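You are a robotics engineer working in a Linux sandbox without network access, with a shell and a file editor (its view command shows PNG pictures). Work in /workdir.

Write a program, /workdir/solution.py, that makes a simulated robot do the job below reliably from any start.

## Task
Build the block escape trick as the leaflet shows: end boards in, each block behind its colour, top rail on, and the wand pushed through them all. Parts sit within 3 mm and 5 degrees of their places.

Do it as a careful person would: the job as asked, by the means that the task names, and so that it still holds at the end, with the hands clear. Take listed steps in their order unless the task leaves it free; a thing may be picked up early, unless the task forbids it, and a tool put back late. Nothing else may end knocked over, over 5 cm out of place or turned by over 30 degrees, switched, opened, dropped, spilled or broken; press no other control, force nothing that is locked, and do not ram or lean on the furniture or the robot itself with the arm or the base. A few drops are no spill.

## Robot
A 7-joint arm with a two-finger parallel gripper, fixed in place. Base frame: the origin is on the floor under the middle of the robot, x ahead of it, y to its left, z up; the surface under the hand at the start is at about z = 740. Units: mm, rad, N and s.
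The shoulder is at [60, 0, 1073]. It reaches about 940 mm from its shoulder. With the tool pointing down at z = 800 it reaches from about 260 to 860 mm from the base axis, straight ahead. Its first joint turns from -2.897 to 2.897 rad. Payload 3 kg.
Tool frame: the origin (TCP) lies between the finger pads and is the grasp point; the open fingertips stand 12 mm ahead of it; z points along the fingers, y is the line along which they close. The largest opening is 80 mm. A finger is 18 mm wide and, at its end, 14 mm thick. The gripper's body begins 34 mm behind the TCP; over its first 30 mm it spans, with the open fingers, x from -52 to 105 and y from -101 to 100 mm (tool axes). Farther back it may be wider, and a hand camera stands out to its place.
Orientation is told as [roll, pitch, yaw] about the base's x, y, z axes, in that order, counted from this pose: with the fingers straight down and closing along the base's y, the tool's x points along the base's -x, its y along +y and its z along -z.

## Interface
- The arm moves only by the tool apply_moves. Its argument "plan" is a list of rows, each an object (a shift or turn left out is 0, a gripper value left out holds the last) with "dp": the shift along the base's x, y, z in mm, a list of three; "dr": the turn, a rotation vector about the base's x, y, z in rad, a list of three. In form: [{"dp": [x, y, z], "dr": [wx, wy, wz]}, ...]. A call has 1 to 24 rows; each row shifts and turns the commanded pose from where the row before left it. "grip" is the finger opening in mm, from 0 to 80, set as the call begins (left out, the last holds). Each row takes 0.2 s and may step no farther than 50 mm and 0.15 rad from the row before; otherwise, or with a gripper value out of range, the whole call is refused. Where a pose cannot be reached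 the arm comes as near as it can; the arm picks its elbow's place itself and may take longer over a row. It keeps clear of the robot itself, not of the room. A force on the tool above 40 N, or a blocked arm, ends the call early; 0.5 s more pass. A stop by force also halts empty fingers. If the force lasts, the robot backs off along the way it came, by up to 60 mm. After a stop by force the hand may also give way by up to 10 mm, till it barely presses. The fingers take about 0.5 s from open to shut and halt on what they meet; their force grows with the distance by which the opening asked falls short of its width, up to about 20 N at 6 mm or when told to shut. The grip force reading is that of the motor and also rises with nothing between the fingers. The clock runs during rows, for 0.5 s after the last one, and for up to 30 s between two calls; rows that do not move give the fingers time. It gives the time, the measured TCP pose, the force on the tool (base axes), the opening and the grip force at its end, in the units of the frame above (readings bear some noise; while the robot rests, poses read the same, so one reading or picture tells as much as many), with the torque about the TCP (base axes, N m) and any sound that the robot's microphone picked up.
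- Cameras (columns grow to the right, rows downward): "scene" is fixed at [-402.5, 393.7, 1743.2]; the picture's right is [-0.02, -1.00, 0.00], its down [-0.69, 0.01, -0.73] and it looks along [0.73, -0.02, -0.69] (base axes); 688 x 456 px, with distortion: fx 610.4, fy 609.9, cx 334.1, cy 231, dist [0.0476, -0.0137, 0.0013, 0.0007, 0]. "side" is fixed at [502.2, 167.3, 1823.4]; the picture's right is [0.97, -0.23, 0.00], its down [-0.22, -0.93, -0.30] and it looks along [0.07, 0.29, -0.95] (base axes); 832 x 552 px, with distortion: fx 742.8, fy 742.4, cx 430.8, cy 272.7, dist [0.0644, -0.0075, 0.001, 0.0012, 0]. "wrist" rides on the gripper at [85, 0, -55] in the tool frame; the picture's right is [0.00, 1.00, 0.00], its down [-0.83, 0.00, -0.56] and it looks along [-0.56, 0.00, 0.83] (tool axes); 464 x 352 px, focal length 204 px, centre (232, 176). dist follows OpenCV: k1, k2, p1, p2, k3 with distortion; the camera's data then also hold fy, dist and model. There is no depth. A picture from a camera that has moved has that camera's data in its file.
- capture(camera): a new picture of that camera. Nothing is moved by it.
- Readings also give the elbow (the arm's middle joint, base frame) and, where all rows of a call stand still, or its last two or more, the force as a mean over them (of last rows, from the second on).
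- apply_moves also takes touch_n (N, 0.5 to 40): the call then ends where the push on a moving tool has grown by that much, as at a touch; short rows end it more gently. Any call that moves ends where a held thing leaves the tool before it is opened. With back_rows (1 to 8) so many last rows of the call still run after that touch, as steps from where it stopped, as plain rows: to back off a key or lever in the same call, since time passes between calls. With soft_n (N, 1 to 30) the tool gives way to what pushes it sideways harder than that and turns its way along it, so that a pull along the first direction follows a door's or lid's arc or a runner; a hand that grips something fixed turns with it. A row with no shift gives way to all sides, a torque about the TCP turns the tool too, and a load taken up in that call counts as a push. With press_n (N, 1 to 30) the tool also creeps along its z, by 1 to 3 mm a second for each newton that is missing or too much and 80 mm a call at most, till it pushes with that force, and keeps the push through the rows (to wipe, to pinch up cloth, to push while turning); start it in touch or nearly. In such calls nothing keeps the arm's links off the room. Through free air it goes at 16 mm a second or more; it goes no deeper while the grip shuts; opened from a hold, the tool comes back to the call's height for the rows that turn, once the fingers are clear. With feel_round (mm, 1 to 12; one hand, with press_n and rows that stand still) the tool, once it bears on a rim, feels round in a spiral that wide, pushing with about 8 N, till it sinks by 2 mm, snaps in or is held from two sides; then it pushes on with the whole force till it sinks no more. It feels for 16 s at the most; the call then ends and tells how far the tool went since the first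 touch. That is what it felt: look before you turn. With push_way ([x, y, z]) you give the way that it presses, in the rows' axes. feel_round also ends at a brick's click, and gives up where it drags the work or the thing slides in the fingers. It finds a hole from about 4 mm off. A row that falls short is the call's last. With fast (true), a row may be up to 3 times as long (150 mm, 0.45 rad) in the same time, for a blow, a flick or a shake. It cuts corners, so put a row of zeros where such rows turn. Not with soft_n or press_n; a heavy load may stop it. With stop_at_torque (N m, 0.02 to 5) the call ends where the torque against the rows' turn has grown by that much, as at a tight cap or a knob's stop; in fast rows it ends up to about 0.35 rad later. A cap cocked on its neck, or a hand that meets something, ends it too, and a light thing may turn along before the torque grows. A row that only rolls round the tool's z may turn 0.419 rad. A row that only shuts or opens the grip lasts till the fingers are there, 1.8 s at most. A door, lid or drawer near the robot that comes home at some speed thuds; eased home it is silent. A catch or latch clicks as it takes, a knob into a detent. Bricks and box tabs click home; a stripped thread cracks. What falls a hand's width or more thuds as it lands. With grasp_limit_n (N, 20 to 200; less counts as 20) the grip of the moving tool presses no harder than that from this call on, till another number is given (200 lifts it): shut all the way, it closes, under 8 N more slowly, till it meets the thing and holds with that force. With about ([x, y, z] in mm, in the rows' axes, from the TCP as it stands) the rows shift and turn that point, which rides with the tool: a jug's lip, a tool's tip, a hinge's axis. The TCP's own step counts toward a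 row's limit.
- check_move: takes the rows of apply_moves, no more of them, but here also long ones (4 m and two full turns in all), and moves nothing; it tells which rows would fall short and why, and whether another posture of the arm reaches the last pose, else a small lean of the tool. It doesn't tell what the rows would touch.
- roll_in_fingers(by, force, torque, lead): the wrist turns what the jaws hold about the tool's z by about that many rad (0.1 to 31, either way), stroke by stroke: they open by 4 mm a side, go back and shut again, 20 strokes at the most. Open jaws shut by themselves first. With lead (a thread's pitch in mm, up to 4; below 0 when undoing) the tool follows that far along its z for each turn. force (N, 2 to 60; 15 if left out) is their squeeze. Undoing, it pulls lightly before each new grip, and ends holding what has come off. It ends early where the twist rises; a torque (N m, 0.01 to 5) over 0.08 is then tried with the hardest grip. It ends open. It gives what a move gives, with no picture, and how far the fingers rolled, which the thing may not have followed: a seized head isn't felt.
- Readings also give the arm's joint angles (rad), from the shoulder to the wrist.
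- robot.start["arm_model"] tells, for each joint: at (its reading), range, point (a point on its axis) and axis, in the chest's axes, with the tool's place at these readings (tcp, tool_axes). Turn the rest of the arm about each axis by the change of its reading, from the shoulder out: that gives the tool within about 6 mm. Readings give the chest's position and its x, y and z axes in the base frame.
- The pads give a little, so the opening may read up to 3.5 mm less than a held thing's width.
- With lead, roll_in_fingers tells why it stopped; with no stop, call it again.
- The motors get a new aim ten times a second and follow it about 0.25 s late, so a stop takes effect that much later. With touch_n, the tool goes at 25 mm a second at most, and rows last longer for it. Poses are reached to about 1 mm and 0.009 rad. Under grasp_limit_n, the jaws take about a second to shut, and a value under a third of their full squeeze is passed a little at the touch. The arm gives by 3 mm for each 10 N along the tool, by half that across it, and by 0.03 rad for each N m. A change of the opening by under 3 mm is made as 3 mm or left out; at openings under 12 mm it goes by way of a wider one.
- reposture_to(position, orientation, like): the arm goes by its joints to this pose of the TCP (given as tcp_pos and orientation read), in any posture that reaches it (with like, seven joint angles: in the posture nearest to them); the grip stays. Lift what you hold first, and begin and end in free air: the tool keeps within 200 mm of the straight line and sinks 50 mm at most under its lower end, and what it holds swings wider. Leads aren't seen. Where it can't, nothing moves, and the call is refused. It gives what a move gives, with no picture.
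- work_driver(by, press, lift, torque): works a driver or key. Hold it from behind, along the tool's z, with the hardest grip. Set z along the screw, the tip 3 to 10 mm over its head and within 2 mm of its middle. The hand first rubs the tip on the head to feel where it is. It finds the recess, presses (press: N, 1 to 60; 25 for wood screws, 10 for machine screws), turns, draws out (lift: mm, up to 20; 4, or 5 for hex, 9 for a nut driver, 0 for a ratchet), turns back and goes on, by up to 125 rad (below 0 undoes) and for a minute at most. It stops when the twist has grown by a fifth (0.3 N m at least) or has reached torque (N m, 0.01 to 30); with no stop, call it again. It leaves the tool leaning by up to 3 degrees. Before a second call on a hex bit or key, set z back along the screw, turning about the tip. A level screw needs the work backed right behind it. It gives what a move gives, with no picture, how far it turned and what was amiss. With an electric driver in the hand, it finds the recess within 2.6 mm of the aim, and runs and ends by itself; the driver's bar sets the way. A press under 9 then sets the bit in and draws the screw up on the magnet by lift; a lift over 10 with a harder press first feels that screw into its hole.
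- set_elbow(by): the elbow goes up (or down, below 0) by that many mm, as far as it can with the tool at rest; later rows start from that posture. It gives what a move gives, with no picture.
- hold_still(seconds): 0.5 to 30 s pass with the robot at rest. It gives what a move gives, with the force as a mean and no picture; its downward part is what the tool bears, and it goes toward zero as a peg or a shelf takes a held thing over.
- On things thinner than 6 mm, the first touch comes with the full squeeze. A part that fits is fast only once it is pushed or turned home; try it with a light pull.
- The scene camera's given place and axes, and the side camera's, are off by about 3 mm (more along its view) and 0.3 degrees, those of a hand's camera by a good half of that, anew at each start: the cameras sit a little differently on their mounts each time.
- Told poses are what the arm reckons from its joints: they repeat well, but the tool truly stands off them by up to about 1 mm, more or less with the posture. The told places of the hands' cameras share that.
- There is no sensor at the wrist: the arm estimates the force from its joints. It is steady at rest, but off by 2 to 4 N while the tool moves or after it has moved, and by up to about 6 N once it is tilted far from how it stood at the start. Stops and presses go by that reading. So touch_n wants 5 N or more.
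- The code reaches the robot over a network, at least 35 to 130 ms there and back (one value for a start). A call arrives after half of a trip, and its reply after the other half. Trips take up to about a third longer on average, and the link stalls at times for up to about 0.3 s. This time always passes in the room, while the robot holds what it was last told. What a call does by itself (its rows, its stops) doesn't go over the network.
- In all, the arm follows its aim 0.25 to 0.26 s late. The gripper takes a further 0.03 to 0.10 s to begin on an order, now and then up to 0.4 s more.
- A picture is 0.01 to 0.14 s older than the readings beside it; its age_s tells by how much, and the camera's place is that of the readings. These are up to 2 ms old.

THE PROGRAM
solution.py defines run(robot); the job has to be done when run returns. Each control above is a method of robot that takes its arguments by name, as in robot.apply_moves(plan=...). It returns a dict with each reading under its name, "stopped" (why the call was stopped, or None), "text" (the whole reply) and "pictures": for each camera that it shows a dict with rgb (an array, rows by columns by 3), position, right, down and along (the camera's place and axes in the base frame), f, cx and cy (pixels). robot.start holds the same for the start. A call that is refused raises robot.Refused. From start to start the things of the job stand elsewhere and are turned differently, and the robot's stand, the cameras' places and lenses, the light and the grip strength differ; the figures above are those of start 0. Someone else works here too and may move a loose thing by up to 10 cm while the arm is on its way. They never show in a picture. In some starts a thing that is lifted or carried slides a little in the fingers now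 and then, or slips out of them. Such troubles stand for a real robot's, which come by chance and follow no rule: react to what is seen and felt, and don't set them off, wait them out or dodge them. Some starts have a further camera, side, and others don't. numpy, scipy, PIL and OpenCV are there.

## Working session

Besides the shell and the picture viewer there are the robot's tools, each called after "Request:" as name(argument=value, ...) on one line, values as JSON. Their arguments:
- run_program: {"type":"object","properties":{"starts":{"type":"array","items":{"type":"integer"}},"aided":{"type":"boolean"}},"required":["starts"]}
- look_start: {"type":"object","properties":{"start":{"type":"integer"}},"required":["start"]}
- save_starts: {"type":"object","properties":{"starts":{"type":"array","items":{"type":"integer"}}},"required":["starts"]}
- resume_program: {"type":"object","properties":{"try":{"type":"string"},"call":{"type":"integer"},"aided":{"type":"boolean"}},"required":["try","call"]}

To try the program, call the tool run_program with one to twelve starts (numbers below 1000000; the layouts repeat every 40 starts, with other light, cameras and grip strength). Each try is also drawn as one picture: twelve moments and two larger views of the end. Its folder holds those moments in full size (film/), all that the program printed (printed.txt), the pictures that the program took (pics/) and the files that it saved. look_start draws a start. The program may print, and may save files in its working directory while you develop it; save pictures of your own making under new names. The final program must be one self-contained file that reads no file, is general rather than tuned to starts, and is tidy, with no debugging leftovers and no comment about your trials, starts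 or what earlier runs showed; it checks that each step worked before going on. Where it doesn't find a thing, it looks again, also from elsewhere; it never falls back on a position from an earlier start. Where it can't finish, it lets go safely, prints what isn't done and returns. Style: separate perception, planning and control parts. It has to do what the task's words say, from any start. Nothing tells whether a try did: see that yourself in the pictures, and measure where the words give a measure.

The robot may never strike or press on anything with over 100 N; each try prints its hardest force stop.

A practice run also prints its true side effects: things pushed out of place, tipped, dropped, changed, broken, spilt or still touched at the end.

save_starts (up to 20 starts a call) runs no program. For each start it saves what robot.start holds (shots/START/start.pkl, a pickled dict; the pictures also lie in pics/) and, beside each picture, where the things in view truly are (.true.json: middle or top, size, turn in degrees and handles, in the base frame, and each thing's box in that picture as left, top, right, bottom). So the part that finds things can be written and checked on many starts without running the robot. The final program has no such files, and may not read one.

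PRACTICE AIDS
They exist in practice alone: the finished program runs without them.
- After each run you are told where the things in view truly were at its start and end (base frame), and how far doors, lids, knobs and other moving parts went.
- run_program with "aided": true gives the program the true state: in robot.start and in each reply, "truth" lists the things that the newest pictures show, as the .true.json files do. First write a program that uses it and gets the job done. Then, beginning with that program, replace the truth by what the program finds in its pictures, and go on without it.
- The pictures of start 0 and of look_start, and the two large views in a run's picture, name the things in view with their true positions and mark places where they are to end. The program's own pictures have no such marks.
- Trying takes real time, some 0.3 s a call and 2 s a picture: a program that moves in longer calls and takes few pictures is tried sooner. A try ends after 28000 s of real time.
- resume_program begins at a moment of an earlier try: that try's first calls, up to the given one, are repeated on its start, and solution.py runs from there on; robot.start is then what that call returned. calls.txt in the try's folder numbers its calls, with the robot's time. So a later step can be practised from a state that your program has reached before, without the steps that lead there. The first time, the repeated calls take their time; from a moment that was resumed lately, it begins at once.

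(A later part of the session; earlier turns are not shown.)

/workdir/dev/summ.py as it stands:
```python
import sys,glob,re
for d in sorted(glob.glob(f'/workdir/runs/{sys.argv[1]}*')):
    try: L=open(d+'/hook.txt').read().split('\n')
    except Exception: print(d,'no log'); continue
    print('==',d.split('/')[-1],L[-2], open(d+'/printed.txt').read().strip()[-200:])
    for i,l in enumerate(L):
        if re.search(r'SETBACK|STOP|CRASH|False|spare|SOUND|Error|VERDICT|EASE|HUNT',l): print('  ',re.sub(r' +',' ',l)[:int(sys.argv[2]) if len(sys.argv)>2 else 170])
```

Request:
run_program(starts=[173,179,180,181,182,183,184,185,186,187,188], aided=true)

```text
start 173: the program ran to its end; ended at 459 s after 256 calls; force stops 0; side effects: none; picture: runs/027_start173/film.png
truly, at the start (base frame, mm): weighted plinth middle [388.0, 417.0, 755.0], turned -169.0 degrees; green block middle [274.0, 683.0, 762.0], turned -141.0 degrees; red block middle [294.0, 572.0, 762.0], turned -52.0 degrees; yellow block middle [231.0, 717.0, 762.0], turned -128.0 degrees; purple block middle [187.0, 671.0, 762.0], turned -44.0 degrees; orange block middle [326.0, 625.0, 762.0], turned 46.0 degrees; blue block middle [234.0, 625.0, 762.0], turned 46.0 degrees; end board middle [297.0, 747.0, 774.0], turned -44.0 degrees; end board middle [354.0, 691.0, 774.0], turned -44.0 degrees; top rail middle [757.0, 358.0, 762.0], turned -43.0 degrees; black wand middle [722.0, 321.0, 762.0], turned -43.0 degrees; wand tray middle [742.0, 342.0, 751.0], turned -43.0 degrees
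truly, at the end (base frame, mm): weighted plinth middle [388.0, 417.0, 755.0], turned -169.0 degrees; green block middle [476.0, 435.0, 781.0], turned -169.0 degrees; red block middle [441.0, 428.0, 781.0], turned 11.0 degrees; yellow block middle [405.0, 421.0, 781.0], turned -169.0 degrees; purple block middle [370.0, 414.0, 781.0], turned 11.0 degrees; orange block middle [334.0, 407.0, 781.0], turned 11.0 degrees; blue block middle [299.0, 400.0, 781.0], turned 11.0 degrees; end board middle [273.0, 395.0, 786.0], turned 11.0 degrees; end board middle [503.0, 440.0, 786.0], turned -169.0 degrees; top rail middle [389.0, 418.0, 807.0], turned 11.0 degrees; black wand middle [388.0, 417.0, 780.0], turned 11.0 degrees; wand tray middle [742.0, 342.0, 751.0], turned -43.0 degrees; block escape leaflet middle [655.0, 680.0, 873.0], turned -45.0 degrees; block tray middle [280.0, 672.0, 746.0], turned -44.0 degrees

start 179: the program ran to its end; ended at 361 s after 205 calls; force stops 0; side effects: none; picture: runs/027_start179/film.png
truly, at the start (base frame, mm): weighted plinth middle [376.0, 480.0, 755.0], turned 19.0 degrees; green block middle [265.0, 712.0, 762.0], turned -53.0 degrees; red block middle [261.0, 620.0, 762.0], turned -42.0 degrees; yellow block middle [221.0, 761.0, 762.0], turned -132.0 degrees; purple block middle [173.0, 718.0, 762.0], turned -48.0 degrees; orange block middle [303.0, 675.0, 762.0], turned 122.0 degrees; blue block middle [217.0, 669.0, 762.0], turned 42.0 degrees; end board middle [288.0, 786.0, 774.0], turned -48.0 degrees; end board middle [342.0, 726.0, 774.0], turned -48.0 degrees; top rail middle [729.0, 385.0, 762.0], turned -48.0 degrees; black wand middle [691.0, 351.0, 762.0], turned -48.0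 degrees
truly, at the end (base frame, mm): weighted plinth middle [376.0, 480.0, 755.0], turned 19.0 degrees; green block middle [291.0, 451.0, 781.0], turned 20.0 degrees; red block middle [325.0, 463.0, 781.0], turned 19.0 degrees; yellow block middle [359.0, 475.0, 781.0], turned -161.0 degrees; purple block middle [393.0, 487.0, 781.0], turned -161.0 degrees; orange block middle [427.0, 499.0, 781.0], turned 19.0 degrees; blue block middle [461.0, 511.0, 781.0], turned 19.0 degrees; end board middle [487.0, 519.0, 786.0], turned 19.0 degrees; end board middle [265.0, 442.0, 786.0], turned 19.0 degrees; top rail middle [377.0, 481.0, 807.0], turned 19.0 degrees; black wand middle [376.0, 480.0, 780.0], turned -161.0 degrees; block escape leaflet middle [607.0, 732.0, 873.0], turned -45.0 degrees; wand tray middle [712.0, 370.0, 751.0], turned -48.0 degrees; block tray middle [266.0, 713.0, 746.0], turned -48.0 degrees

start 180: the program ran to its end; ended at 356 s after 206 calls; force stops 0; side effects: none; picture: runs/027_start180/film.png
truly, at the start (base frame, mm): weighted plinth middle [440.0, 465.0, 755.0], turned 15.0 degrees; green block middle [301.0, 698.0, 762.0], turned -50.0 degrees; red block middle [302.0, 607.0, 762.0], turned -39.0 degrees; yellow block middle [255.0, 745.0, 762.0], turned -129.0 degrees; purple block middle [209.0, 700.0, 762.0], turned -45.0 degrees; orange block middle [348.0, 652.0, 762.0], turned 45.0 degrees; blue block middle [256.0, 653.0, 762.0], turned 45.0 degrees; end board middle [321.0, 774.0, 774.0], turned -45.0 degrees; end board middle [377.0, 717.0, 774.0], turned -45.0 degrees; top rail middle [800.0, 390.0, 762.0], turned -45.0 degrees; black wand middle [765.0, 355.0, 762.0], turned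 -45.0 degrees
truly, at the end (base frame, mm): weighted plinth middle [440.0, 465.0, 755.0], turned 15.0 degrees; green block middle [353.0, 442.0, 781.0], turned 15.0 degrees; red block middle [388.0, 451.0, 781.0], turned 15.0 degrees; yellow block middle [422.0, 460.0, 781.0], turned -165.0 degrees; purple block middle [458.0, 470.0, 781.0], turned 15.0 degrees; orange block middle [492.0, 479.0, 781.0], turned 15.0 degrees; blue block middle [527.0, 489.0, 781.0], turned 16.0 degrees; end board middle [326.0, 435.0, 786.0], turned 16.0 degrees; end board middle [553.0, 497.0, 786.0], turned -165.0 degrees; top rail middle [439.0, 466.0, 807.0], turned 15.0 degrees; black wand middle [440.0, 466.0, 780.0], turned 15.0 degrees; block escape leaflet middle [731.0, 672.0, 873.0], turned -45.0 degrees; wand tray middle [785.0, 375.0, 751.0], turned -45.0 degrees; block tray middle [303.0, 700.0, 746.0], turned -45.0 degrees

start 181: the program ran to its end; ended at 459 s after 258 calls; force stops 0; side effects: none; picture: runs/027_start181/film.png
truly, at the start (base frame, mm): weighted plinth middle [364.0, 485.0, 755.0], turned -45.0 degrees; green block middle [206.0, 727.0, 762.0], turned -55.0 degrees; red block middle [199.0, 635.0, 762.0], turned -44.0 degrees; yellow block middle [163.0, 778.0, 762.0], turned -134.0 degrees; purple block middle [114.0, 737.0, 762.0], turned -50.0 degrees; orange block middle [266.0, 677.0, 762.0], turned 49.0 degrees; blue block middle [157.0, 686.0, 762.0], turned 40.0 degrees; end board middle [231.0, 801.0, 774.0], turned -50.0 degrees; end board middle [283.0, 740.0, 774.0], turned -50.0 degrees; top rail middle [694.0, 426.0, 762.0], turned -45.0 degrees; black wand middle [659.0, 390.0, 762.0], turned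 -45.0 degrees
truly, at the end (base frame, mm): weighted plinth middle [364.0, 485.0, 755.0], turned -45.0 degrees; green block middle [299.0, 548.0, 781.0], turned -44.0 degrees; red block middle [325.0, 523.0, 781.0], turned -44.0 degrees; yellow block middle [351.0, 498.0, 781.0], turned 135.0 degrees; purple block middle [377.0, 472.0, 781.0], turned -45.0 degrees; orange block middle [403.0, 447.0, 781.0], turned -44.0 degrees; blue block middle [428.0, 422.0, 781.0], turned -44.0 degrees; end board middle [280.0, 567.0, 786.0], turned -44.0 degrees; end board middle [447.0, 403.0, 786.0], turned -44.0 degrees; top rail middle [364.0, 485.0, 807.0], turned -44.0 degrees; black wand middle [364.0, 485.0, 780.0], turned -44.0 degrees; block tray middle [207.0, 728.0, 746.0], turned -50.0 degrees; block escape leaflet middle [576.0, 760.0, 873.0], turned -45.0 degrees; red t-shirt middle [48.0, 934.0, 790.0], its own corners (two of the hem, then the upper outer ends) [[87.0, 834.0, 746.0], [78.0, 869.0, 745.0], [145.0, 893.0, 774.0], [134.0, 883.0, 748.0]], the middle of its top edge [22.0, 990.0, 823.0], 12% lying open; washing basket middle [50.0, 940.0, 782.0], turned -135.0 degrees

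start 182: the program ran to its end; ended at 583 s after 331 calls; force stops 0; side effects: none; picture: runs/027_start182/film.png
truly, at the start (base frame, mm): weighted plinth middle [620.0, 297.0, 755.0], turned -36.0 degrees; green block middle [396.0, 638.0, 762.0], turned -54.0 degrees; red block middle [391.0, 546.0, 762.0], turned -43.0 degrees; yellow block middle [352.0, 687.0, 762.0], turned -133.0 degrees; purple block middle [311.0, 642.0, 762.0], turned 86.0 degrees; orange block middle [439.0, 588.0, 762.0], turned 41.0 degrees; blue block middle [348.0, 595.0, 762.0], turned 41.0 degrees; end board middle [419.0, 712.0, 774.0], turned -49.0 degrees; end board middle [472.0, 652.0, 774.0], turned -49.0 degrees; top rail middle [889.0, 292.0, 762.0], turned -48.0 degrees; black wand middle [852.0, 259.0, 762.0], turned -48.0 degrees
truly, at the end (base frame, mm): weighted plinth middle [618.0, 296.0, 755.0], turned -35.0 degrees; green block middle [545.0, 348.0, 781.0], turned -35.0 degrees; red block middle [574.0, 328.0, 781.0], turned -35.0 degrees; yellow block middle [604.0, 307.0, 781.0], turned 145.0 degrees; purple block middle [633.0, 286.0, 781.0], turned 145.0 degrees; orange block middle [663.0, 266.0, 781.0], turned -35.0 degrees; blue block middle [692.0, 245.0, 781.0], turned -35.0 degrees; end board middle [522.0, 364.0, 786.0], turned -35.0 degrees; end board middle [715.0, 229.0, 786.0], turned -35.0 degrees; top rail middle [618.0, 297.0, 807.0], turned -35.0 degrees; black wand middle [618.0, 297.0, 780.0], turned -35.0 degrees; wand tray middle [872.0, 278.0, 751.0], turned -48.0 degrees

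start 183: the program ran to its end; ended at 442 s after 234 calls; force stops 0; side effects: none; picture: runs/027_start183/film.png
truly, at the start (base frame, mm): weighted plinth middle [406.0, 429.0, 755.0], turned -130.0 degrees; green block middle [244.0, 702.0, 762.0], turned -44.0 degrees; red block middle [239.0, 601.0, 762.0], turned -42.0 degrees; yellow block middle [193.0, 744.0, 762.0], turned -123.0 degrees; purple block middle [152.0, 695.0, 762.0], turned -39.0 degrees; orange block middle [285.0, 671.0, 762.0], turned 163.0 degrees; blue block middle [203.0, 653.0, 762.0], turned 51.0 degrees; end board middle [255.0, 780.0, 774.0], turned -39.0 degrees; end board middle [317.0, 729.0, 774.0], turned -39.0 degrees; top rail middle [730.0, 390.0, 762.0], turned -45.0 degrees; black wand middle [694.0, 355.0, 762.0], turned -45.0 degrees
truly, at the end (base frame, mm): weighted plinth middle [406.0, 423.0, 755.0], turned -131.0 degrees; green block middle [464.0, 492.0, 781.0], turned -130.0 degrees; red block middle [441.0, 464.0, 781.0], turned -132.0 degrees; yellow block middle [417.0, 437.0, 781.0], turned -131.0 degrees; purple block middle [394.0, 410.0, 781.0], turned -131.0 degrees; orange block middle [371.0, 382.0, 781.0], turned -130.0 degrees; blue block middle [347.0, 355.0, 781.0], turned 49.0 degrees; end board middle [482.0, 513.0, 786.0], turned -130.0 degrees; end board middle [330.0, 334.0, 786.0], turned -131.0 degrees; top rail middle [406.0, 424.0, 807.0], turned 49.0 degrees; black wand middle [405.0, 423.0, 780.0], turned 49.0 degrees; block escape leaflet middle [614.0, 727.0, 873.0], turned -43.0 degrees; wand tray middle [716.0, 376.0, 751.0], turned -45.0 degrees; block tray middle [245.0, 704.0, 746.0], turned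 -39.0 degrees

start 184: the program ran to its end; ended at 455 s after 247 calls; force stops 0; side effects: none; picture: runs/027_start184/film.png
truly, at the start (base frame, mm): weighted plinth middle [544.0, 330.0, 755.0], turned -58.0 degrees; green block middle [315.0, 623.0, 762.0], turned -47.0 degrees; red block middle [341.0, 528.0, 762.0], turned -49.0 degrees; yellow block middle [266.0, 667.0, 762.0], turned -126.0 degrees; purple block middle [223.0, 619.0, 762.0], turned -42.0 degrees; orange block middle [364.0, 578.0, 762.0], turned 48.0 degrees; blue block middle [272.0, 575.0, 762.0], turned 48.0 degrees; end board middle [330.0, 699.0, 774.0], turned -42.0 degrees; end board middle [389.0, 646.0, 774.0], turned -42.0 degrees; top rail middle [800.0, 320.0, 762.0], turned -45.0 degrees; black wand middle [765.0, 284.0, 762.0], turned -45.0 degrees
truly, at the end (base frame, mm): weighted plinth middle [544.0, 330.0, 755.0], turned -58.0 degrees; green block middle [496.0, 407.0, 781.0], turned -58.0 degrees; red block middle [515.0, 376.0, 781.0], turned -58.0 degrees; yellow block middle [534.0, 346.0, 781.0], turned 122.0 degrees; purple block middle [554.0, 315.0, 781.0], turned -58.0 degrees; orange block middle [573.0, 285.0, 781.0], turned -58.0 degrees; blue block middle [592.0, 255.0, 781.0], turned -58.0 degrees; end board middle [481.0, 430.0, 786.0], turned -58.0 degrees; end board middle [607.0, 231.0, 786.0], turned -58.0 degrees; top rail middle [544.0, 331.0, 807.0], turned -58.0 degrees; black wand middle [544.0, 331.0, 780.0], turned 122.0 degrees; block tray middle [316.0, 624.0, 746.0], turned -42.0 degrees; block escape leaflet middle [682.0, 654.0, 873.0], turned -45.0 degrees; wand tray middle [785.0, 304.0, 751.0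], turned -45.0 degrees

start 185: the program ran to its end; ended at 369 s after 203 calls; force stops 0; side effects: none; picture: runs/027_start185/film.png
truly, at the start (base frame, mm): weighted plinth middle [544.0, -2.0, 755.0], turned 80.0 degrees; green block middle [627.0, 338.0, 762.0], turned -98.0 degrees; red block middle [560.0, 262.0, 762.0], turned -59.0 degrees; yellow block middle [630.0, 404.0, 762.0], turned -177.0 degrees; purple block middle [566.0, 407.0, 762.0], turned -93.0 degrees; orange block middle [624.0, 272.0, 762.0], turned -3.0 degrees; blue block middle [563.0, 341.0, 762.0], turned -3.0 degrees; end board middle [695.0, 375.0, 774.0], turned -93.0 degrees; end board middle [692.0, 295.0, 774.0], turned -93.0 degrees; top rail middle [745.0, -190.0, 762.0], turned -90.0 degrees; black wand middle [695.0, -190.0, 762.0], turned -90.0 degrees; block tray middle [629.0, 338.0, 746.0], turned -93.0 degrees
truly, at the end (base frame, mm): weighted plinth middle [544.0, -2.0, 755.0], turned 80.0 degrees; green block middle [529.0, -90.0, 781.0], turned -99.0 degrees; red block middle [535.0, -55.0, 781.0], turned -99.0 degrees; yellow block middle [541.0, -19.0, 781.0], turned 80.0 degrees; purple block middle [547.0, 16.0, 781.0], turned -100.0 degrees; orange block middle [553.0, 52.0, 781.0], turned -100.0 degrees; blue block middle [559.0, 87.0, 781.0], turned -99.0 degrees; end board middle [524.0, -118.0, 786.0], turned -99.0 degrees; end board middle [563.0, 114.0, 786.0], turned -99.0 degrees; top rail middle [544.0, -2.0, 807.0], turned -100.0 degrees; black wand middle [543.0, -1.0, 780.0], turned 80.0 degrees; block tray middle [629.0, 338.0, 746.0], turned -93.0 degrees; block escape leaflet middle [896.0, 134.0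, 873.0], turned -90.0 degrees; wand tray middle [723.0, -190.0, 751.0], turned -90.0 degrees

start 186: the program ran to its end; ended at 368 s after 211 calls; force stops 0; side effects: none; picture: runs/027_start186/film.png
truly, at the start (base frame, mm): weighted plinth middle [476.0, 445.0, 755.0], turned -127.0 degrees; green block middle [344.0, 665.0, 762.0], turned -48.0 degrees; red block middle [349.0, 573.0, 762.0], turned -37.0 degrees; yellow block middle [296.0, 710.0, 762.0], turned -127.0 degrees; purple block middle [252.0, 663.0, 762.0], turned -43.0 degrees; orange block middle [393.0, 620.0, 762.0], turned 47.0 degrees; blue block middle [298.0, 629.0, 762.0], turned -113.0 degrees; end board middle [360.0, 741.0, 774.0], turned -43.0 degrees; end board middle [419.0, 687.0, 774.0], turned -43.0 degrees; top rail middle [861.0, 329.0, 762.0], turned -43.0 degrees; black wand middle [827.0, 292.0, 762.0], turned -43.0 degrees
truly, at the end (base frame, mm): weighted plinth middle [477.0, 444.0, 755.0], turned -127.0 degrees; green block middle [531.0, 517.0, 781.0], turned -127.0 degrees; red block middle [509.0, 488.0, 781.0], turned -127.0 degrees; yellow block middle [487.0, 459.0, 781.0], turned -127.0 degrees; purple block middle [466.0, 431.0, 781.0], turned -127.0 degrees; orange block middle [444.0, 402.0, 781.0], turned 53.0 degrees; blue block middle [422.0, 373.0, 781.0], turned -127.0 degrees; end board middle [547.0, 538.0, 786.0], turned -127.0 degrees; end board middle [406.0, 351.0, 786.0], turned -127.0 degrees; top rail middle [477.0, 445.0, 807.0], turned 53.0 degrees; black wand middle [477.0, 445.0, 780.0], turned 53.0 degrees; block escape leaflet middle [668.0, 701.0, 873.0], turned -51.0 degrees; block tray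 middle [346.0, 666.0, 746.0], turned -43.0 degrees; wand tray middle [846.0, 313.0, 751.0], turned -43.0 degrees

start 187: the program ran to its end; ended at 372 s after 209 calls; force stops 0; side effects: none; picture: runs/027_start187/film.png
truly, at the start (base frame, mm): weighted plinth middle [524.0, -76.0, 755.0], turned -126.0 degrees; green block middle [637.0, 205.0, 762.0], turned -100.0 degrees; red block middle [567.0, 146.0, 762.0], turned -89.0 degrees; yellow block middle [643.0, 271.0, 762.0], turned -179.0 degrees; purple block middle [579.0, 277.0, 762.0], turned -95.0 degrees; orange block middle [631.0, 139.0, 762.0], turned -5.0 degrees; blue block middle [573.0, 211.0, 762.0], turned -5.0 degrees; end board middle [707.0, 239.0, 774.0], turned -95.0 degrees; end board middle [700.0, 159.0, 774.0], turned -95.0 degrees; top rail middle [742.0, -340.0, 762.0], turned -90.0 degrees; black wand middle [692.0, -340.0, 762.0], turned -90.0 degrees
truly, at the end (base frame, mm): weighted plinth middle [522.0, -76.0, 755.0], turned -127.0 degrees; green block middle [576.0, -4.0, 781.0], turned -127.0 degrees; red block middle [554.0, -33.0, 781.0], turned -127.0 degrees; yellow block middle [532.0, -62.0, 781.0], turned -127.0 degrees; purple block middle [511.0, -90.0, 781.0], turned -127.0 degrees; orange block middle [489.0, -119.0, 781.0], turned 54.0 degrees; blue block middle [468.0, -148.0, 781.0], turned -126.0 degrees; end board middle [592.0, 18.0, 786.0], turned -127.0 degrees; end board middle [452.0, -170.0, 786.0], turned -127.0 degrees; top rail middle [522.0, -76.0, 807.0], turned -127.0 degrees; black wand middle [522.0, -76.0, 780.0], turned -127.0 degrees; block tray middle [639.0, 205.0, 746.0], turned -95.0 degrees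; block escape leaflet middle [894.0, 10.0, 873.0], turned -89.0 degrees; wand tray middle [720.0, -340.0, 751.0], turned -90.0 degrees; red t-shirt middle [644.0, 476.0, 790.0], its own corners (two of the hem, then the upper outer ends) [[601.0, 378.0, 746.0], [619.0, 410.0, 745.0], [684.0, 380.0, 774.0], [669.0, 380.0, 748.0]], the middle of its top edge [666.0, 534.0, 823.0], 12% lying open; washing basket middle [650.0, 480.0, 782.0], turned 180.0 degrees

start 188: the program ran to its end; ended at 395 s after 232 calls; force stops 0; side effects: none; picture: runs/027_start188/film.png
truly, at the start (base frame, mm): weighted plinth middle [554.0, 111.0, 755.0], turned 24.0 degrees; green block middle [619.0, 351.0, 762.0], turned -99.0 degrees; red block middle [551.0, 289.0, 762.0], turned -88.0 degrees; yellow block middle [623.0, 417.0, 762.0], turned -178.0 degrees; purple block middle [559.0, 421.0, 762.0], turned -94.0 degrees; orange block middle [610.0, 270.0, 762.0], turned -128.0 degrees; blue block middle [540.0, 341.0, 762.0], turned -65.0 degrees; end board middle [688.0, 387.0, 774.0], turned -94.0 degrees; end board middle [683.0, 307.0, 774.0], turned -94.0 degrees; top rail middle [742.0, -190.0, 762.0], turned -90.0 degrees; black wand middle [692.0, -190.0, 762.0], turned -90.0 degrees; wand tray middle [720.0, -190.0, 751.0], turned -90.0 degrees
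truly, at the end (base frame, mm): weighted plinth middle [554.0, 111.0, 755.0], turned 24.0 degrees; green block middle [472.0, 75.0, 781.0], turned -156.0 degrees; red block middle [505.0, 89.0, 781.0], turned -156.0 degrees; yellow block middle [538.0, 104.0, 781.0], turned -156.0 degrees; purple block middle [571.0, 118.0, 781.0], turned -156.0 degrees; orange block middle [604.0, 133.0, 781.0], turned -156.0 degrees; blue block middle [636.0, 148.0, 781.0], turned -156.0 degrees; end board middle [661.0, 159.0, 786.0], turned -156.0 degrees; end board middle [447.0, 63.0, 786.0], turned -156.0 degrees; top rail middle [554.0, 111.0, 807.0], turned 24.0 degrees; black wand middle [555.0, 111.0, 780.0], turned 24.0 degrees; block escape leaflet middle [895.0, 130.0, 873.0], turned -90.0 degrees; block tray middle [621.0, 351.0, 746.0], turned -94.0 degrees; wand tray middle [720.0, -190.0, 751.0], turned -90.0 degrees
```

```bash
cd /workdir && python3 dev/summ.py 027 130 | grep -v "SOUND\|SETBACK in move"; grep -h "SEIZE top" runs/027_start173/hook.txt
```

```text
== 027_start173 [458s c255 p64] cpu 74 
   [53s c21 p10] locate blue block False 
   [53s c21 p10] locate end board False 
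   [53s c21 p10] HUNT blue block
   [78s c27 p13] HUNT end board
   [121s c48 p19] track end board False [-0. 0. 0.] [-0. 0. -0.] q14/0.14 err [-1.8 0.9 0.1] 0.4 SEAT [0. 0. 0.] [-0. 0. -0.]
   [222s c113 p33] INSERT r516 tw151 p-1 ro0 spare end [-1.1 -0.2 0. ] [ 0.1 -0.1 -0.1] touch [0.2, -1.5, 1.3]
   [261s c140 p38] STOP stopped in row 4: the held thing left the tool; the commanded pose is now the measured one [] [254.7, 567.1, 
   [265s c143 p38] HUNT blue block
   [458s c255 p64] VERDICT n 10 worst 1.4 top rail yaw 0 wand [0. 0. 0.]
== 027_start179 [359s c204 p48] cpu 48 
   [359s c204 p48] VERDICT n 10 worst 1.7 blue block yaw 1 wand [0. 0. 0.]
== 027_start180 [355s c205 p47] cpu 49 
   [53s c22 p10] locate basket False 
   [355s c205 p47] VERDICT n 10 worst 1.7 end board yaw 1 wand [0.3 1. 0. ]
== 027_start181 [457s c257 p60] cpu 60 
   [227s c128 p31] SETBACK in seize : the orange block could not be gripped felt [ 0.4 -0.5 0.1] [ 0.2 -0.2 0.2] [-1.8, -0.6, 0.7] ga
   [234s c131 p32] track orange block False [-0. 0. 0.] [ 0. -0. 0.] q-37/-0.26 err [ 73.1 -30.3 -0.4] 4.0 
   [234s c131 p32] SETBACK in approach : the orange block is not where it was 
   [234s c131 p32] HUNT orange block
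   [457s c257 p60] VERDICT n 10 worst 1.5 green block yaw 1 wand [0. 0. 0.]
== 027_start182 [582s c330 p74] cpu 83 
   [106s c48 p15] STOP stopped in row 14: the held thing left the tool; the commanded pose is now the measured one [] [691.6, 326.1, 
   [110s c51 p15] HUNT end board
   [193s c101 p26] EASE {} [-0.1 -0.2 -0.4] 
   [199s c102 p26] EASE {'feel_round': 2} [-3.6 -1.7 -4. ] it sank and bears again, or is held from two sides; 
   [214s c113 p28] STOP stopped in row 5: the held thing left the tool; the commanded pose is now the measured one [] [452.0, 566.8, 
   [217s c116 p28] HUNT green block
   [239s c130 p32] STOP stopped in row 4: the held thing left the tool; the commanded pose is now the measured one [] [401.0, 607.0, 
   [244s c134 p32] STOP None ['out of reach, approached as far as the arm can: row 1'] [401.4, 607.4, 864.8] [-0.8, 0.5, 0.5] 41.3 [0
   [244s c134 p32] HUNT green block
   [266s c148 p36] STOP stopped in row 10: the held thing left the tool; the commanded pose is now the measured one [] [254.5, 524.3,
   [272s c152 p36] HUNT green block
   [380s c219 p50] INSERT r562 tw145 p-21 ro-0 spare end [ 0.5 -0.5 -0.1] [ 0. -0.1 -0.3] None [0.5, -1.6, 6.6]
   [394s c228 p51] STOP stopped in row 3: the held thing left the tool; the commanded pose is now the measured one [] [254.8, 525.7, 
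   [400s c232 p51] HUNT purple block
   [481s c276 p63] INSERT r496 tw6 p-10 ro13 spare end [-0.2 -0.1 -2.6] [-0. -0.1 -0.2] None [0.4, 0.0, 0.2]
   [582s c330 p74] VERDICT n 10 worst 1.2 orange block yaw 0 wand [-0.6 0.8 0. ]
== 027_start183 [440s c233 p49] cpu 49 
   [87s c36 p12] EASE {} [-0.1 0. -4.6] 
   [105s c37 p12] EASE {'feel_round': 2} [ 0.5 -2.2 -6.1] 
   [158s c71 p18] EASE {} [ 0.6 -1. -0.7] 
   [164s c72 p18] EASE {'feel_round': 2} [-0.1 -1.1 -3.7] it sank and bears again, or is held from two sides; 
   [189s c89 p21] EASE {} [-0.1 -0.1 -0.1] 
   [206s c90 p21] EASE {'feel_round': 2} [ 1.1 -3.8 -3.7] 
   [440s c233 p49] VERDICT n 10 worst 1.7 end board yaw 1 wand [ 0.7 -0.8 0. ]
== 027_start184 [454s c246 p58] cpu 78 
   [59s c23 p10] locate end board False 
   [59s c23 p10] HUNT end board
   [197s c97 p26] STOP stopped in row 1: the held thing left the tool; the commanded pose is now the measured one [] [313.9, 621.4, 8
   [202s c101 p26] HUNT green block
   [330s c180 p44] STOP stopped in row 1: the held thing left the tool; the commanded pose is now the measured one [] [765.1, 355.4, 
   [336s c184 p44] HUNT top rail
   [454s c246 p58] VERDICT n 10 worst 1.4 blue block yaw 0 wand [-0.8 0.5 0. ]
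== 027_start185 [368s c202 p47] cpu 49 
   [368s c202 p47] VERDICT n 10 worst 1.4 end board yaw 1 wand [0.8 1.2 0. ]
== 027_start186 [366s c210 p47] cpu 51 
   [159s c84 p21] EASE {} [ 0. 0.1 -3. ] 
   [249s c148 p33] EASE {} [-0.1 -0.2 -0.3] 
   [255s c149 p33] EASE {'feel_round': 2} [ 0.1 -1. -3.4] it sank and bears again, or is held from two sides; 
   [305s c179 p40] SETBACK in travel : there is no clear way 
   [308s c181 p40] STOP None ['out of reach, approached as far as the arm can: row 1'] [803.2, 313.8, 835.2] [0.9, 0.8, -0.7] 10.9 [0
   [366s c210 p47] VERDICT n 10 worst 1.4 purple block yaw 0 wand [-0.8 -0.6 0. ]
== 027_start187 [370s c208 p49] cpu 52 
   [216s c126 p30] EASE {} [ 0. 0.4 -1.3] 
   [228s c127 p30] EASE {'feel_round': 2} [-3.9 0.3 -2.7] it sank and bears again, or is held from two sides; 
   [370s c208 p49] VERDICT n 10 worst 0.9 yellow block yaw 1 wand [0. 0. 0.]
== 027_start188 [394s c231 p53] cpu 55 
   [394s c231 p53] VERDICT n 10 worst 1.0 black wand yaw 0 wand [ 0.9 -0.4 0. ]
[362s c206 p54] SEIZE top rail w38 gap52 at [30.   0.   6.5] r772 tw-72 p-0 ro0 read 37.6 off [0.4 0.  0.2] [0.  0.4 0. ]
```

```bash
cd /workdir && sed 's/  */ /g' runs/027_start183/hook.txt | awk -F'[][s ]' '{t=$2+0} (t>=40&&t<=212)' | grep -v "locate" | cut -c1-160
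```

```text
[43s c18 p8] calibrate True [-0.7 0.1 -1.3] [-0.1 0. -0.1] err [ 0.6 -0.4 0. ] 0.2
[68s c24 p11] track end board True [ 0.2 -0.3 -0.2] [-0.1 0.1 0.1] q43/0.36 err [ 1.2 -0.6 0.4] -0.2 
[73s c27 p11] SEIZE end board w44 gap58 at [-0.5 0. 6. ] r803 tw65 p-10 ro-0 read 43.6 off [ 0.3 0. -0.3] [ 0. -0.1 0. ]
[80s c31 p12] held end board True [0.2 0.7 0. ] [-0.2 0.3 -0. ] q43/0.47 err [ 0.6 -0.2 0.1] 0.5
[80s c31 p12] plinth True [0.3 0. 0.2] [ 0. -0. -0.] q0.60 err [ 0.5 -0.7 0.2] 0.2
[84s c34 p12] touch [ -2.4 0.2 -13.1] [-0.2 0.1 -0.3] [0.5, -1.3, 2.2]
[85s c35 p12] touch [ -2.4 0.2 -13.1] [ 0.1 -0.1 -0. ] [0.2, -0.6, 2.4]
[87s c36 p12] EASE {} [-0.1 0. -4.6] 
[105s c37 p12] EASE {'feel_round': 2} [ 0.5 -2.2 -6.1] 
[105s c37 p12] INSERT r667 tw-1 p-10 ro0 mouth [-0.2 -0.1 0.1] [-0.2 0.1 -0.3] -> [-0.2 -0.1 0.1] [-0.2 0.1 -0.3] n0 end [1.4 1.4 0.1] [0.1 0.1 0.4] None [0.8, 
[108s c39 p12] REBASE [ 1.8 -0.3 2.7] [0.6 0.3 0.9]
[108s c40 p13] plinth True [ 0.9 1. -0.1] [ 0. -0. -0.1] q0.48 err [0.7 0.1 0.1] 0.1
[108s c40 p13] track end board True [ 0.3 0.7 -0. ] [-0. -0.1 1.9] q46/0.46 err [ 0.4 -0.5 0.1] 1.0 SEAT [ 0.3 0.7 -0. ] [-0. -0.1 1.9]
[111s c42 p14] track end board True [ 0.2 -0.3 -0.2] [-0.1 0.2 -0.1] q26/0.32 err [ 0.8 -0.4 0.5] -0.9 
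[116s c45 p14] SEIZE end board w12 gap26 at [0. 0. 9.] r774 tw-20 p0 ro-0 read 12.0 off [-0.7 0. -0.3] [0. 0.2 0. ]
[123s c49 p15] held end board True [ 0.7 0.5 -0.1] [ 0.7 0.2 -0.1] q20/0.38 err [ 0.6 -0. -0.4] 0.2
[123s c49 p15] plinth True [-0. -0.1 -0.1] [ 0. 0. -0.1] q0.60 err [ 0.6 0.1 -0.1] -0.0
[129s c53 p15] touch [ 0.4 0.2 -3.9] [-0.4 0.2 -0.2] [0.6, -0.6, 3.0]
[129s c53 p15] INSERT r432 tw-91 p-1 ro0 mouth [ 0.9 0.2 -0.4] [-0.3 0.1 -0.1] -> [ 0.4 0.3 -0.6] [-0.3 0.1 -0.1] n1 end [-0.1 0. 0.8] [-0.1 0.2 0.1] touch [0.6
[132s c56 p16] plinth True [-0.1 -0.1 -0.1] [ 0. 0. -0.1] q0.55 err [ 0.6 0.3 -0.2] -0.1
[132s c56 p16] track end board True [0. 0.8 0. ] [-0. -0. -0.2] q36/0.52 err [ 1.3 -0. -0.3] -0.3 SEAT [0. 0.8 0. ] [-0. -0. -0.2]
[139s c59 p17] track yellow block True [ 0.2 0.2 -0.3] [-0.1 -0.1 0.4] q45/0.39 err [0.9 0.2 0.1] -0.3 
[144s c62 p17] SEIZE yellow block w32 gap46 at [0. 0. 6.] r756 tw67 p-0 ro-0 read 31.8 off [ 0.1 0. -0.1] [ 0. -0.2 0. ]
[150s c66 p18] held yellow block True [ 0.6 -0.4 -1. ] [-0.6 -0.1 0.1] q34/0.38 err [ 0.4 -0.6 -0. ] -0.2
[150s c66 p18] plinth True [ 0.4 -0.1 -0.1] [ 0.1 -0. 0.1] q0.40 err [ 0.3 0.1 -0.2] -0.1
[155s c69 p18] touch [-0.7 -0.5 -6.1] [ 0. -0.4 0. ] [0.0, 0.3, 1.7]
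[156s c70 p18] touch [-0.1 0. -6.4] [-0. -0. -0.] [0.0, 0.2, 1.3]
[158s c71 p18] EASE {} [ 0.6 -1. -0.7] 
[164s c72 p18] EASE {'feel_round': 2} [-0.1 -1.1 -3.7] it sank and bears again, or is held from two sides; 
[164s c72 p18] INSERT r567 tw89 p-1 ro0 mouth [ 0.1 -0.2 0.4] [ 0. -0.4 0.1] -> [ 0.1 -0.2 0.4] [ 0. -0.4 0.1] n0 end [ 0.8 1.2 -0.5] [ 0.3 0.2 -0.1] touch [-0.
[167s c75 p19] plinth True [1.2 0. 0.3] [ 0. -0. -0.] q0.42 err [0.5 0.2 0.1] -0.1
[167s c75 p19] track yellow block True [ 0.1 -0.7 -0.7] [ 0. 0. -0.3] q39/0.38 err [-0.6 0.4 -0.7] -0.4 SEAT [ 0.1 -0.7 -0.7] [ 0. 0. -0.3]
[170s c77 p20] track red block True [0.1 0.1 0.1] [-0.1 0.7 0.2] q67/0.48 err [1.3 0.1 0.3] -0.3 
[175s c80 p20] SEIZE red block w32 gap46 at [-0. -6. 0.] r628 tw64 p-0 ro-0 read 31.6 off [-0. 0. -0.1] [ 0. -0.3 0. ]
[181s c84 p21] held red block True [0.4 0.4 0.3] [-0.2 0. 0.4] q76/0.66 err [ 0.2 -0.7 0.1] 0.3
[181s c84 p21] plinth True [-0.1 0. -0.1] [-0. 0. -0.] q0.58 err [ 0.6 0.3 -0. ] -0.1
[186s c87 p21] touch [-0.4 0.1 -6.5] [0.2 0.2 0.1] [0.2, -0.4, 2.5]
[187s c88 p21] touch [ 0. 0.1 -6.1] [-0.1 -0.2 -0.1] [-0.7, -0.5, 2.2]
[189s c89 p21] EASE {} [-0.1 -0.1 -0.1] 
[206s c90 p21] EASE {'feel_round': 2} [ 1.1 -3.8 -3.7] 
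[206s c90 p21] INSERT r602 tw-1 p-1 ro0 mouth [-0.3 -0.1 -0.1] [0.2 0.2 0.1] -> [-0.3 -0.1 -0.1] [0.2 0.2 0.1] n0 end [ 2. 3.1 -0.2] [ 0.2 0.2 -2.3] None [3.0, 
[209s c92 p21] REBASE [2.8 0.4 2.1] [-0.1 0.4 -1. ]
[209s c93 p22] plinth True [1.7 2.6 0.1] [-0. -0. -0.] q0.49 err [0.5 0.3 0.1] 0.8
[209s c93 p22] track red block True [0.4 0.2 0.1] [ 0. 0. -2.2] q29/0.35 err [0.1 0.2 0.3] -0.4 SEAT [0.4 0.2 0.1] [ 0. 0. -2.2]
```

View /workdir/runs/027_start183/film.png

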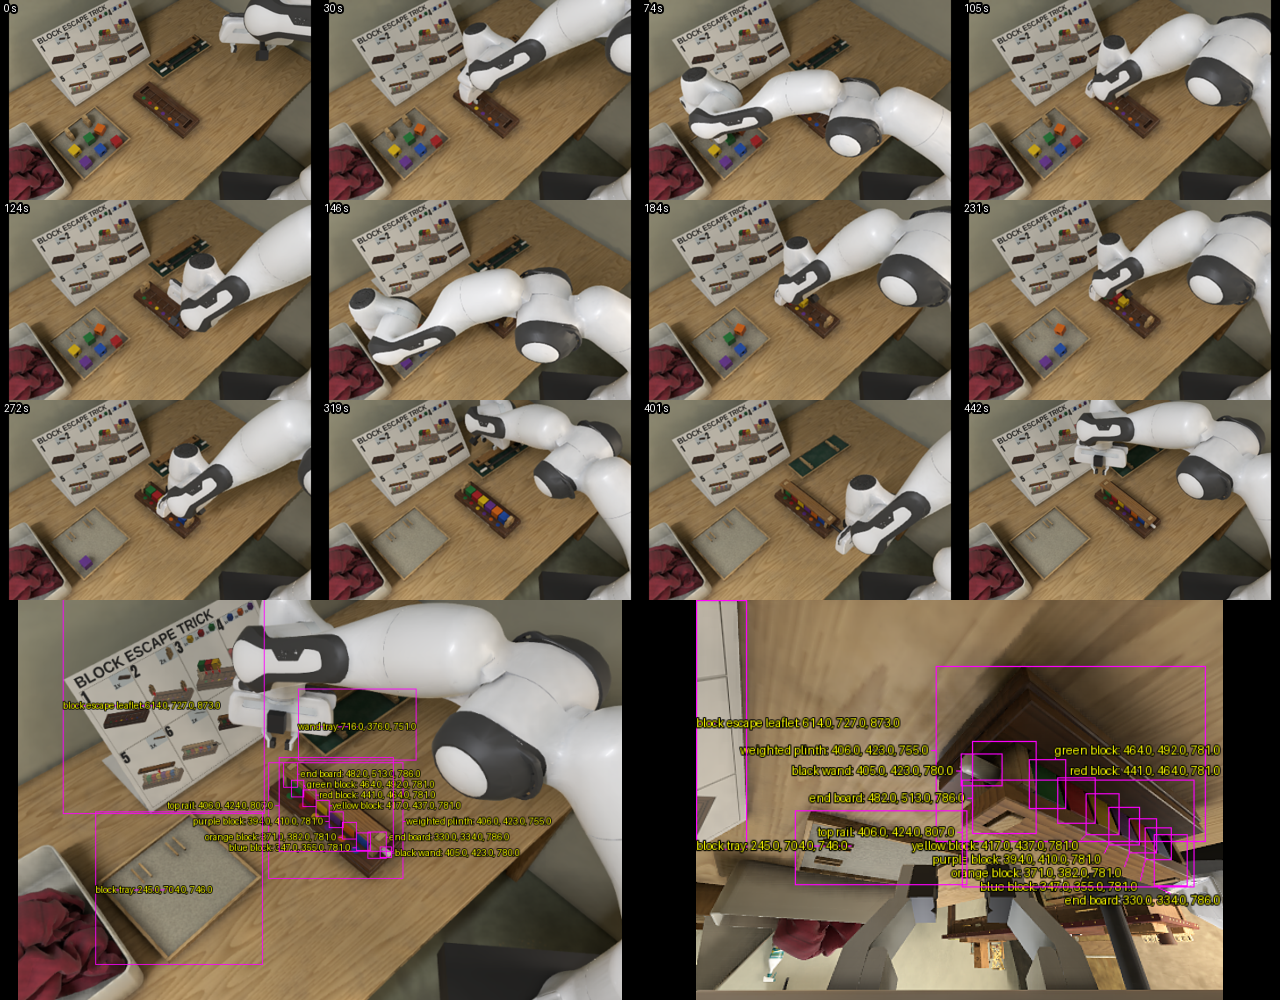

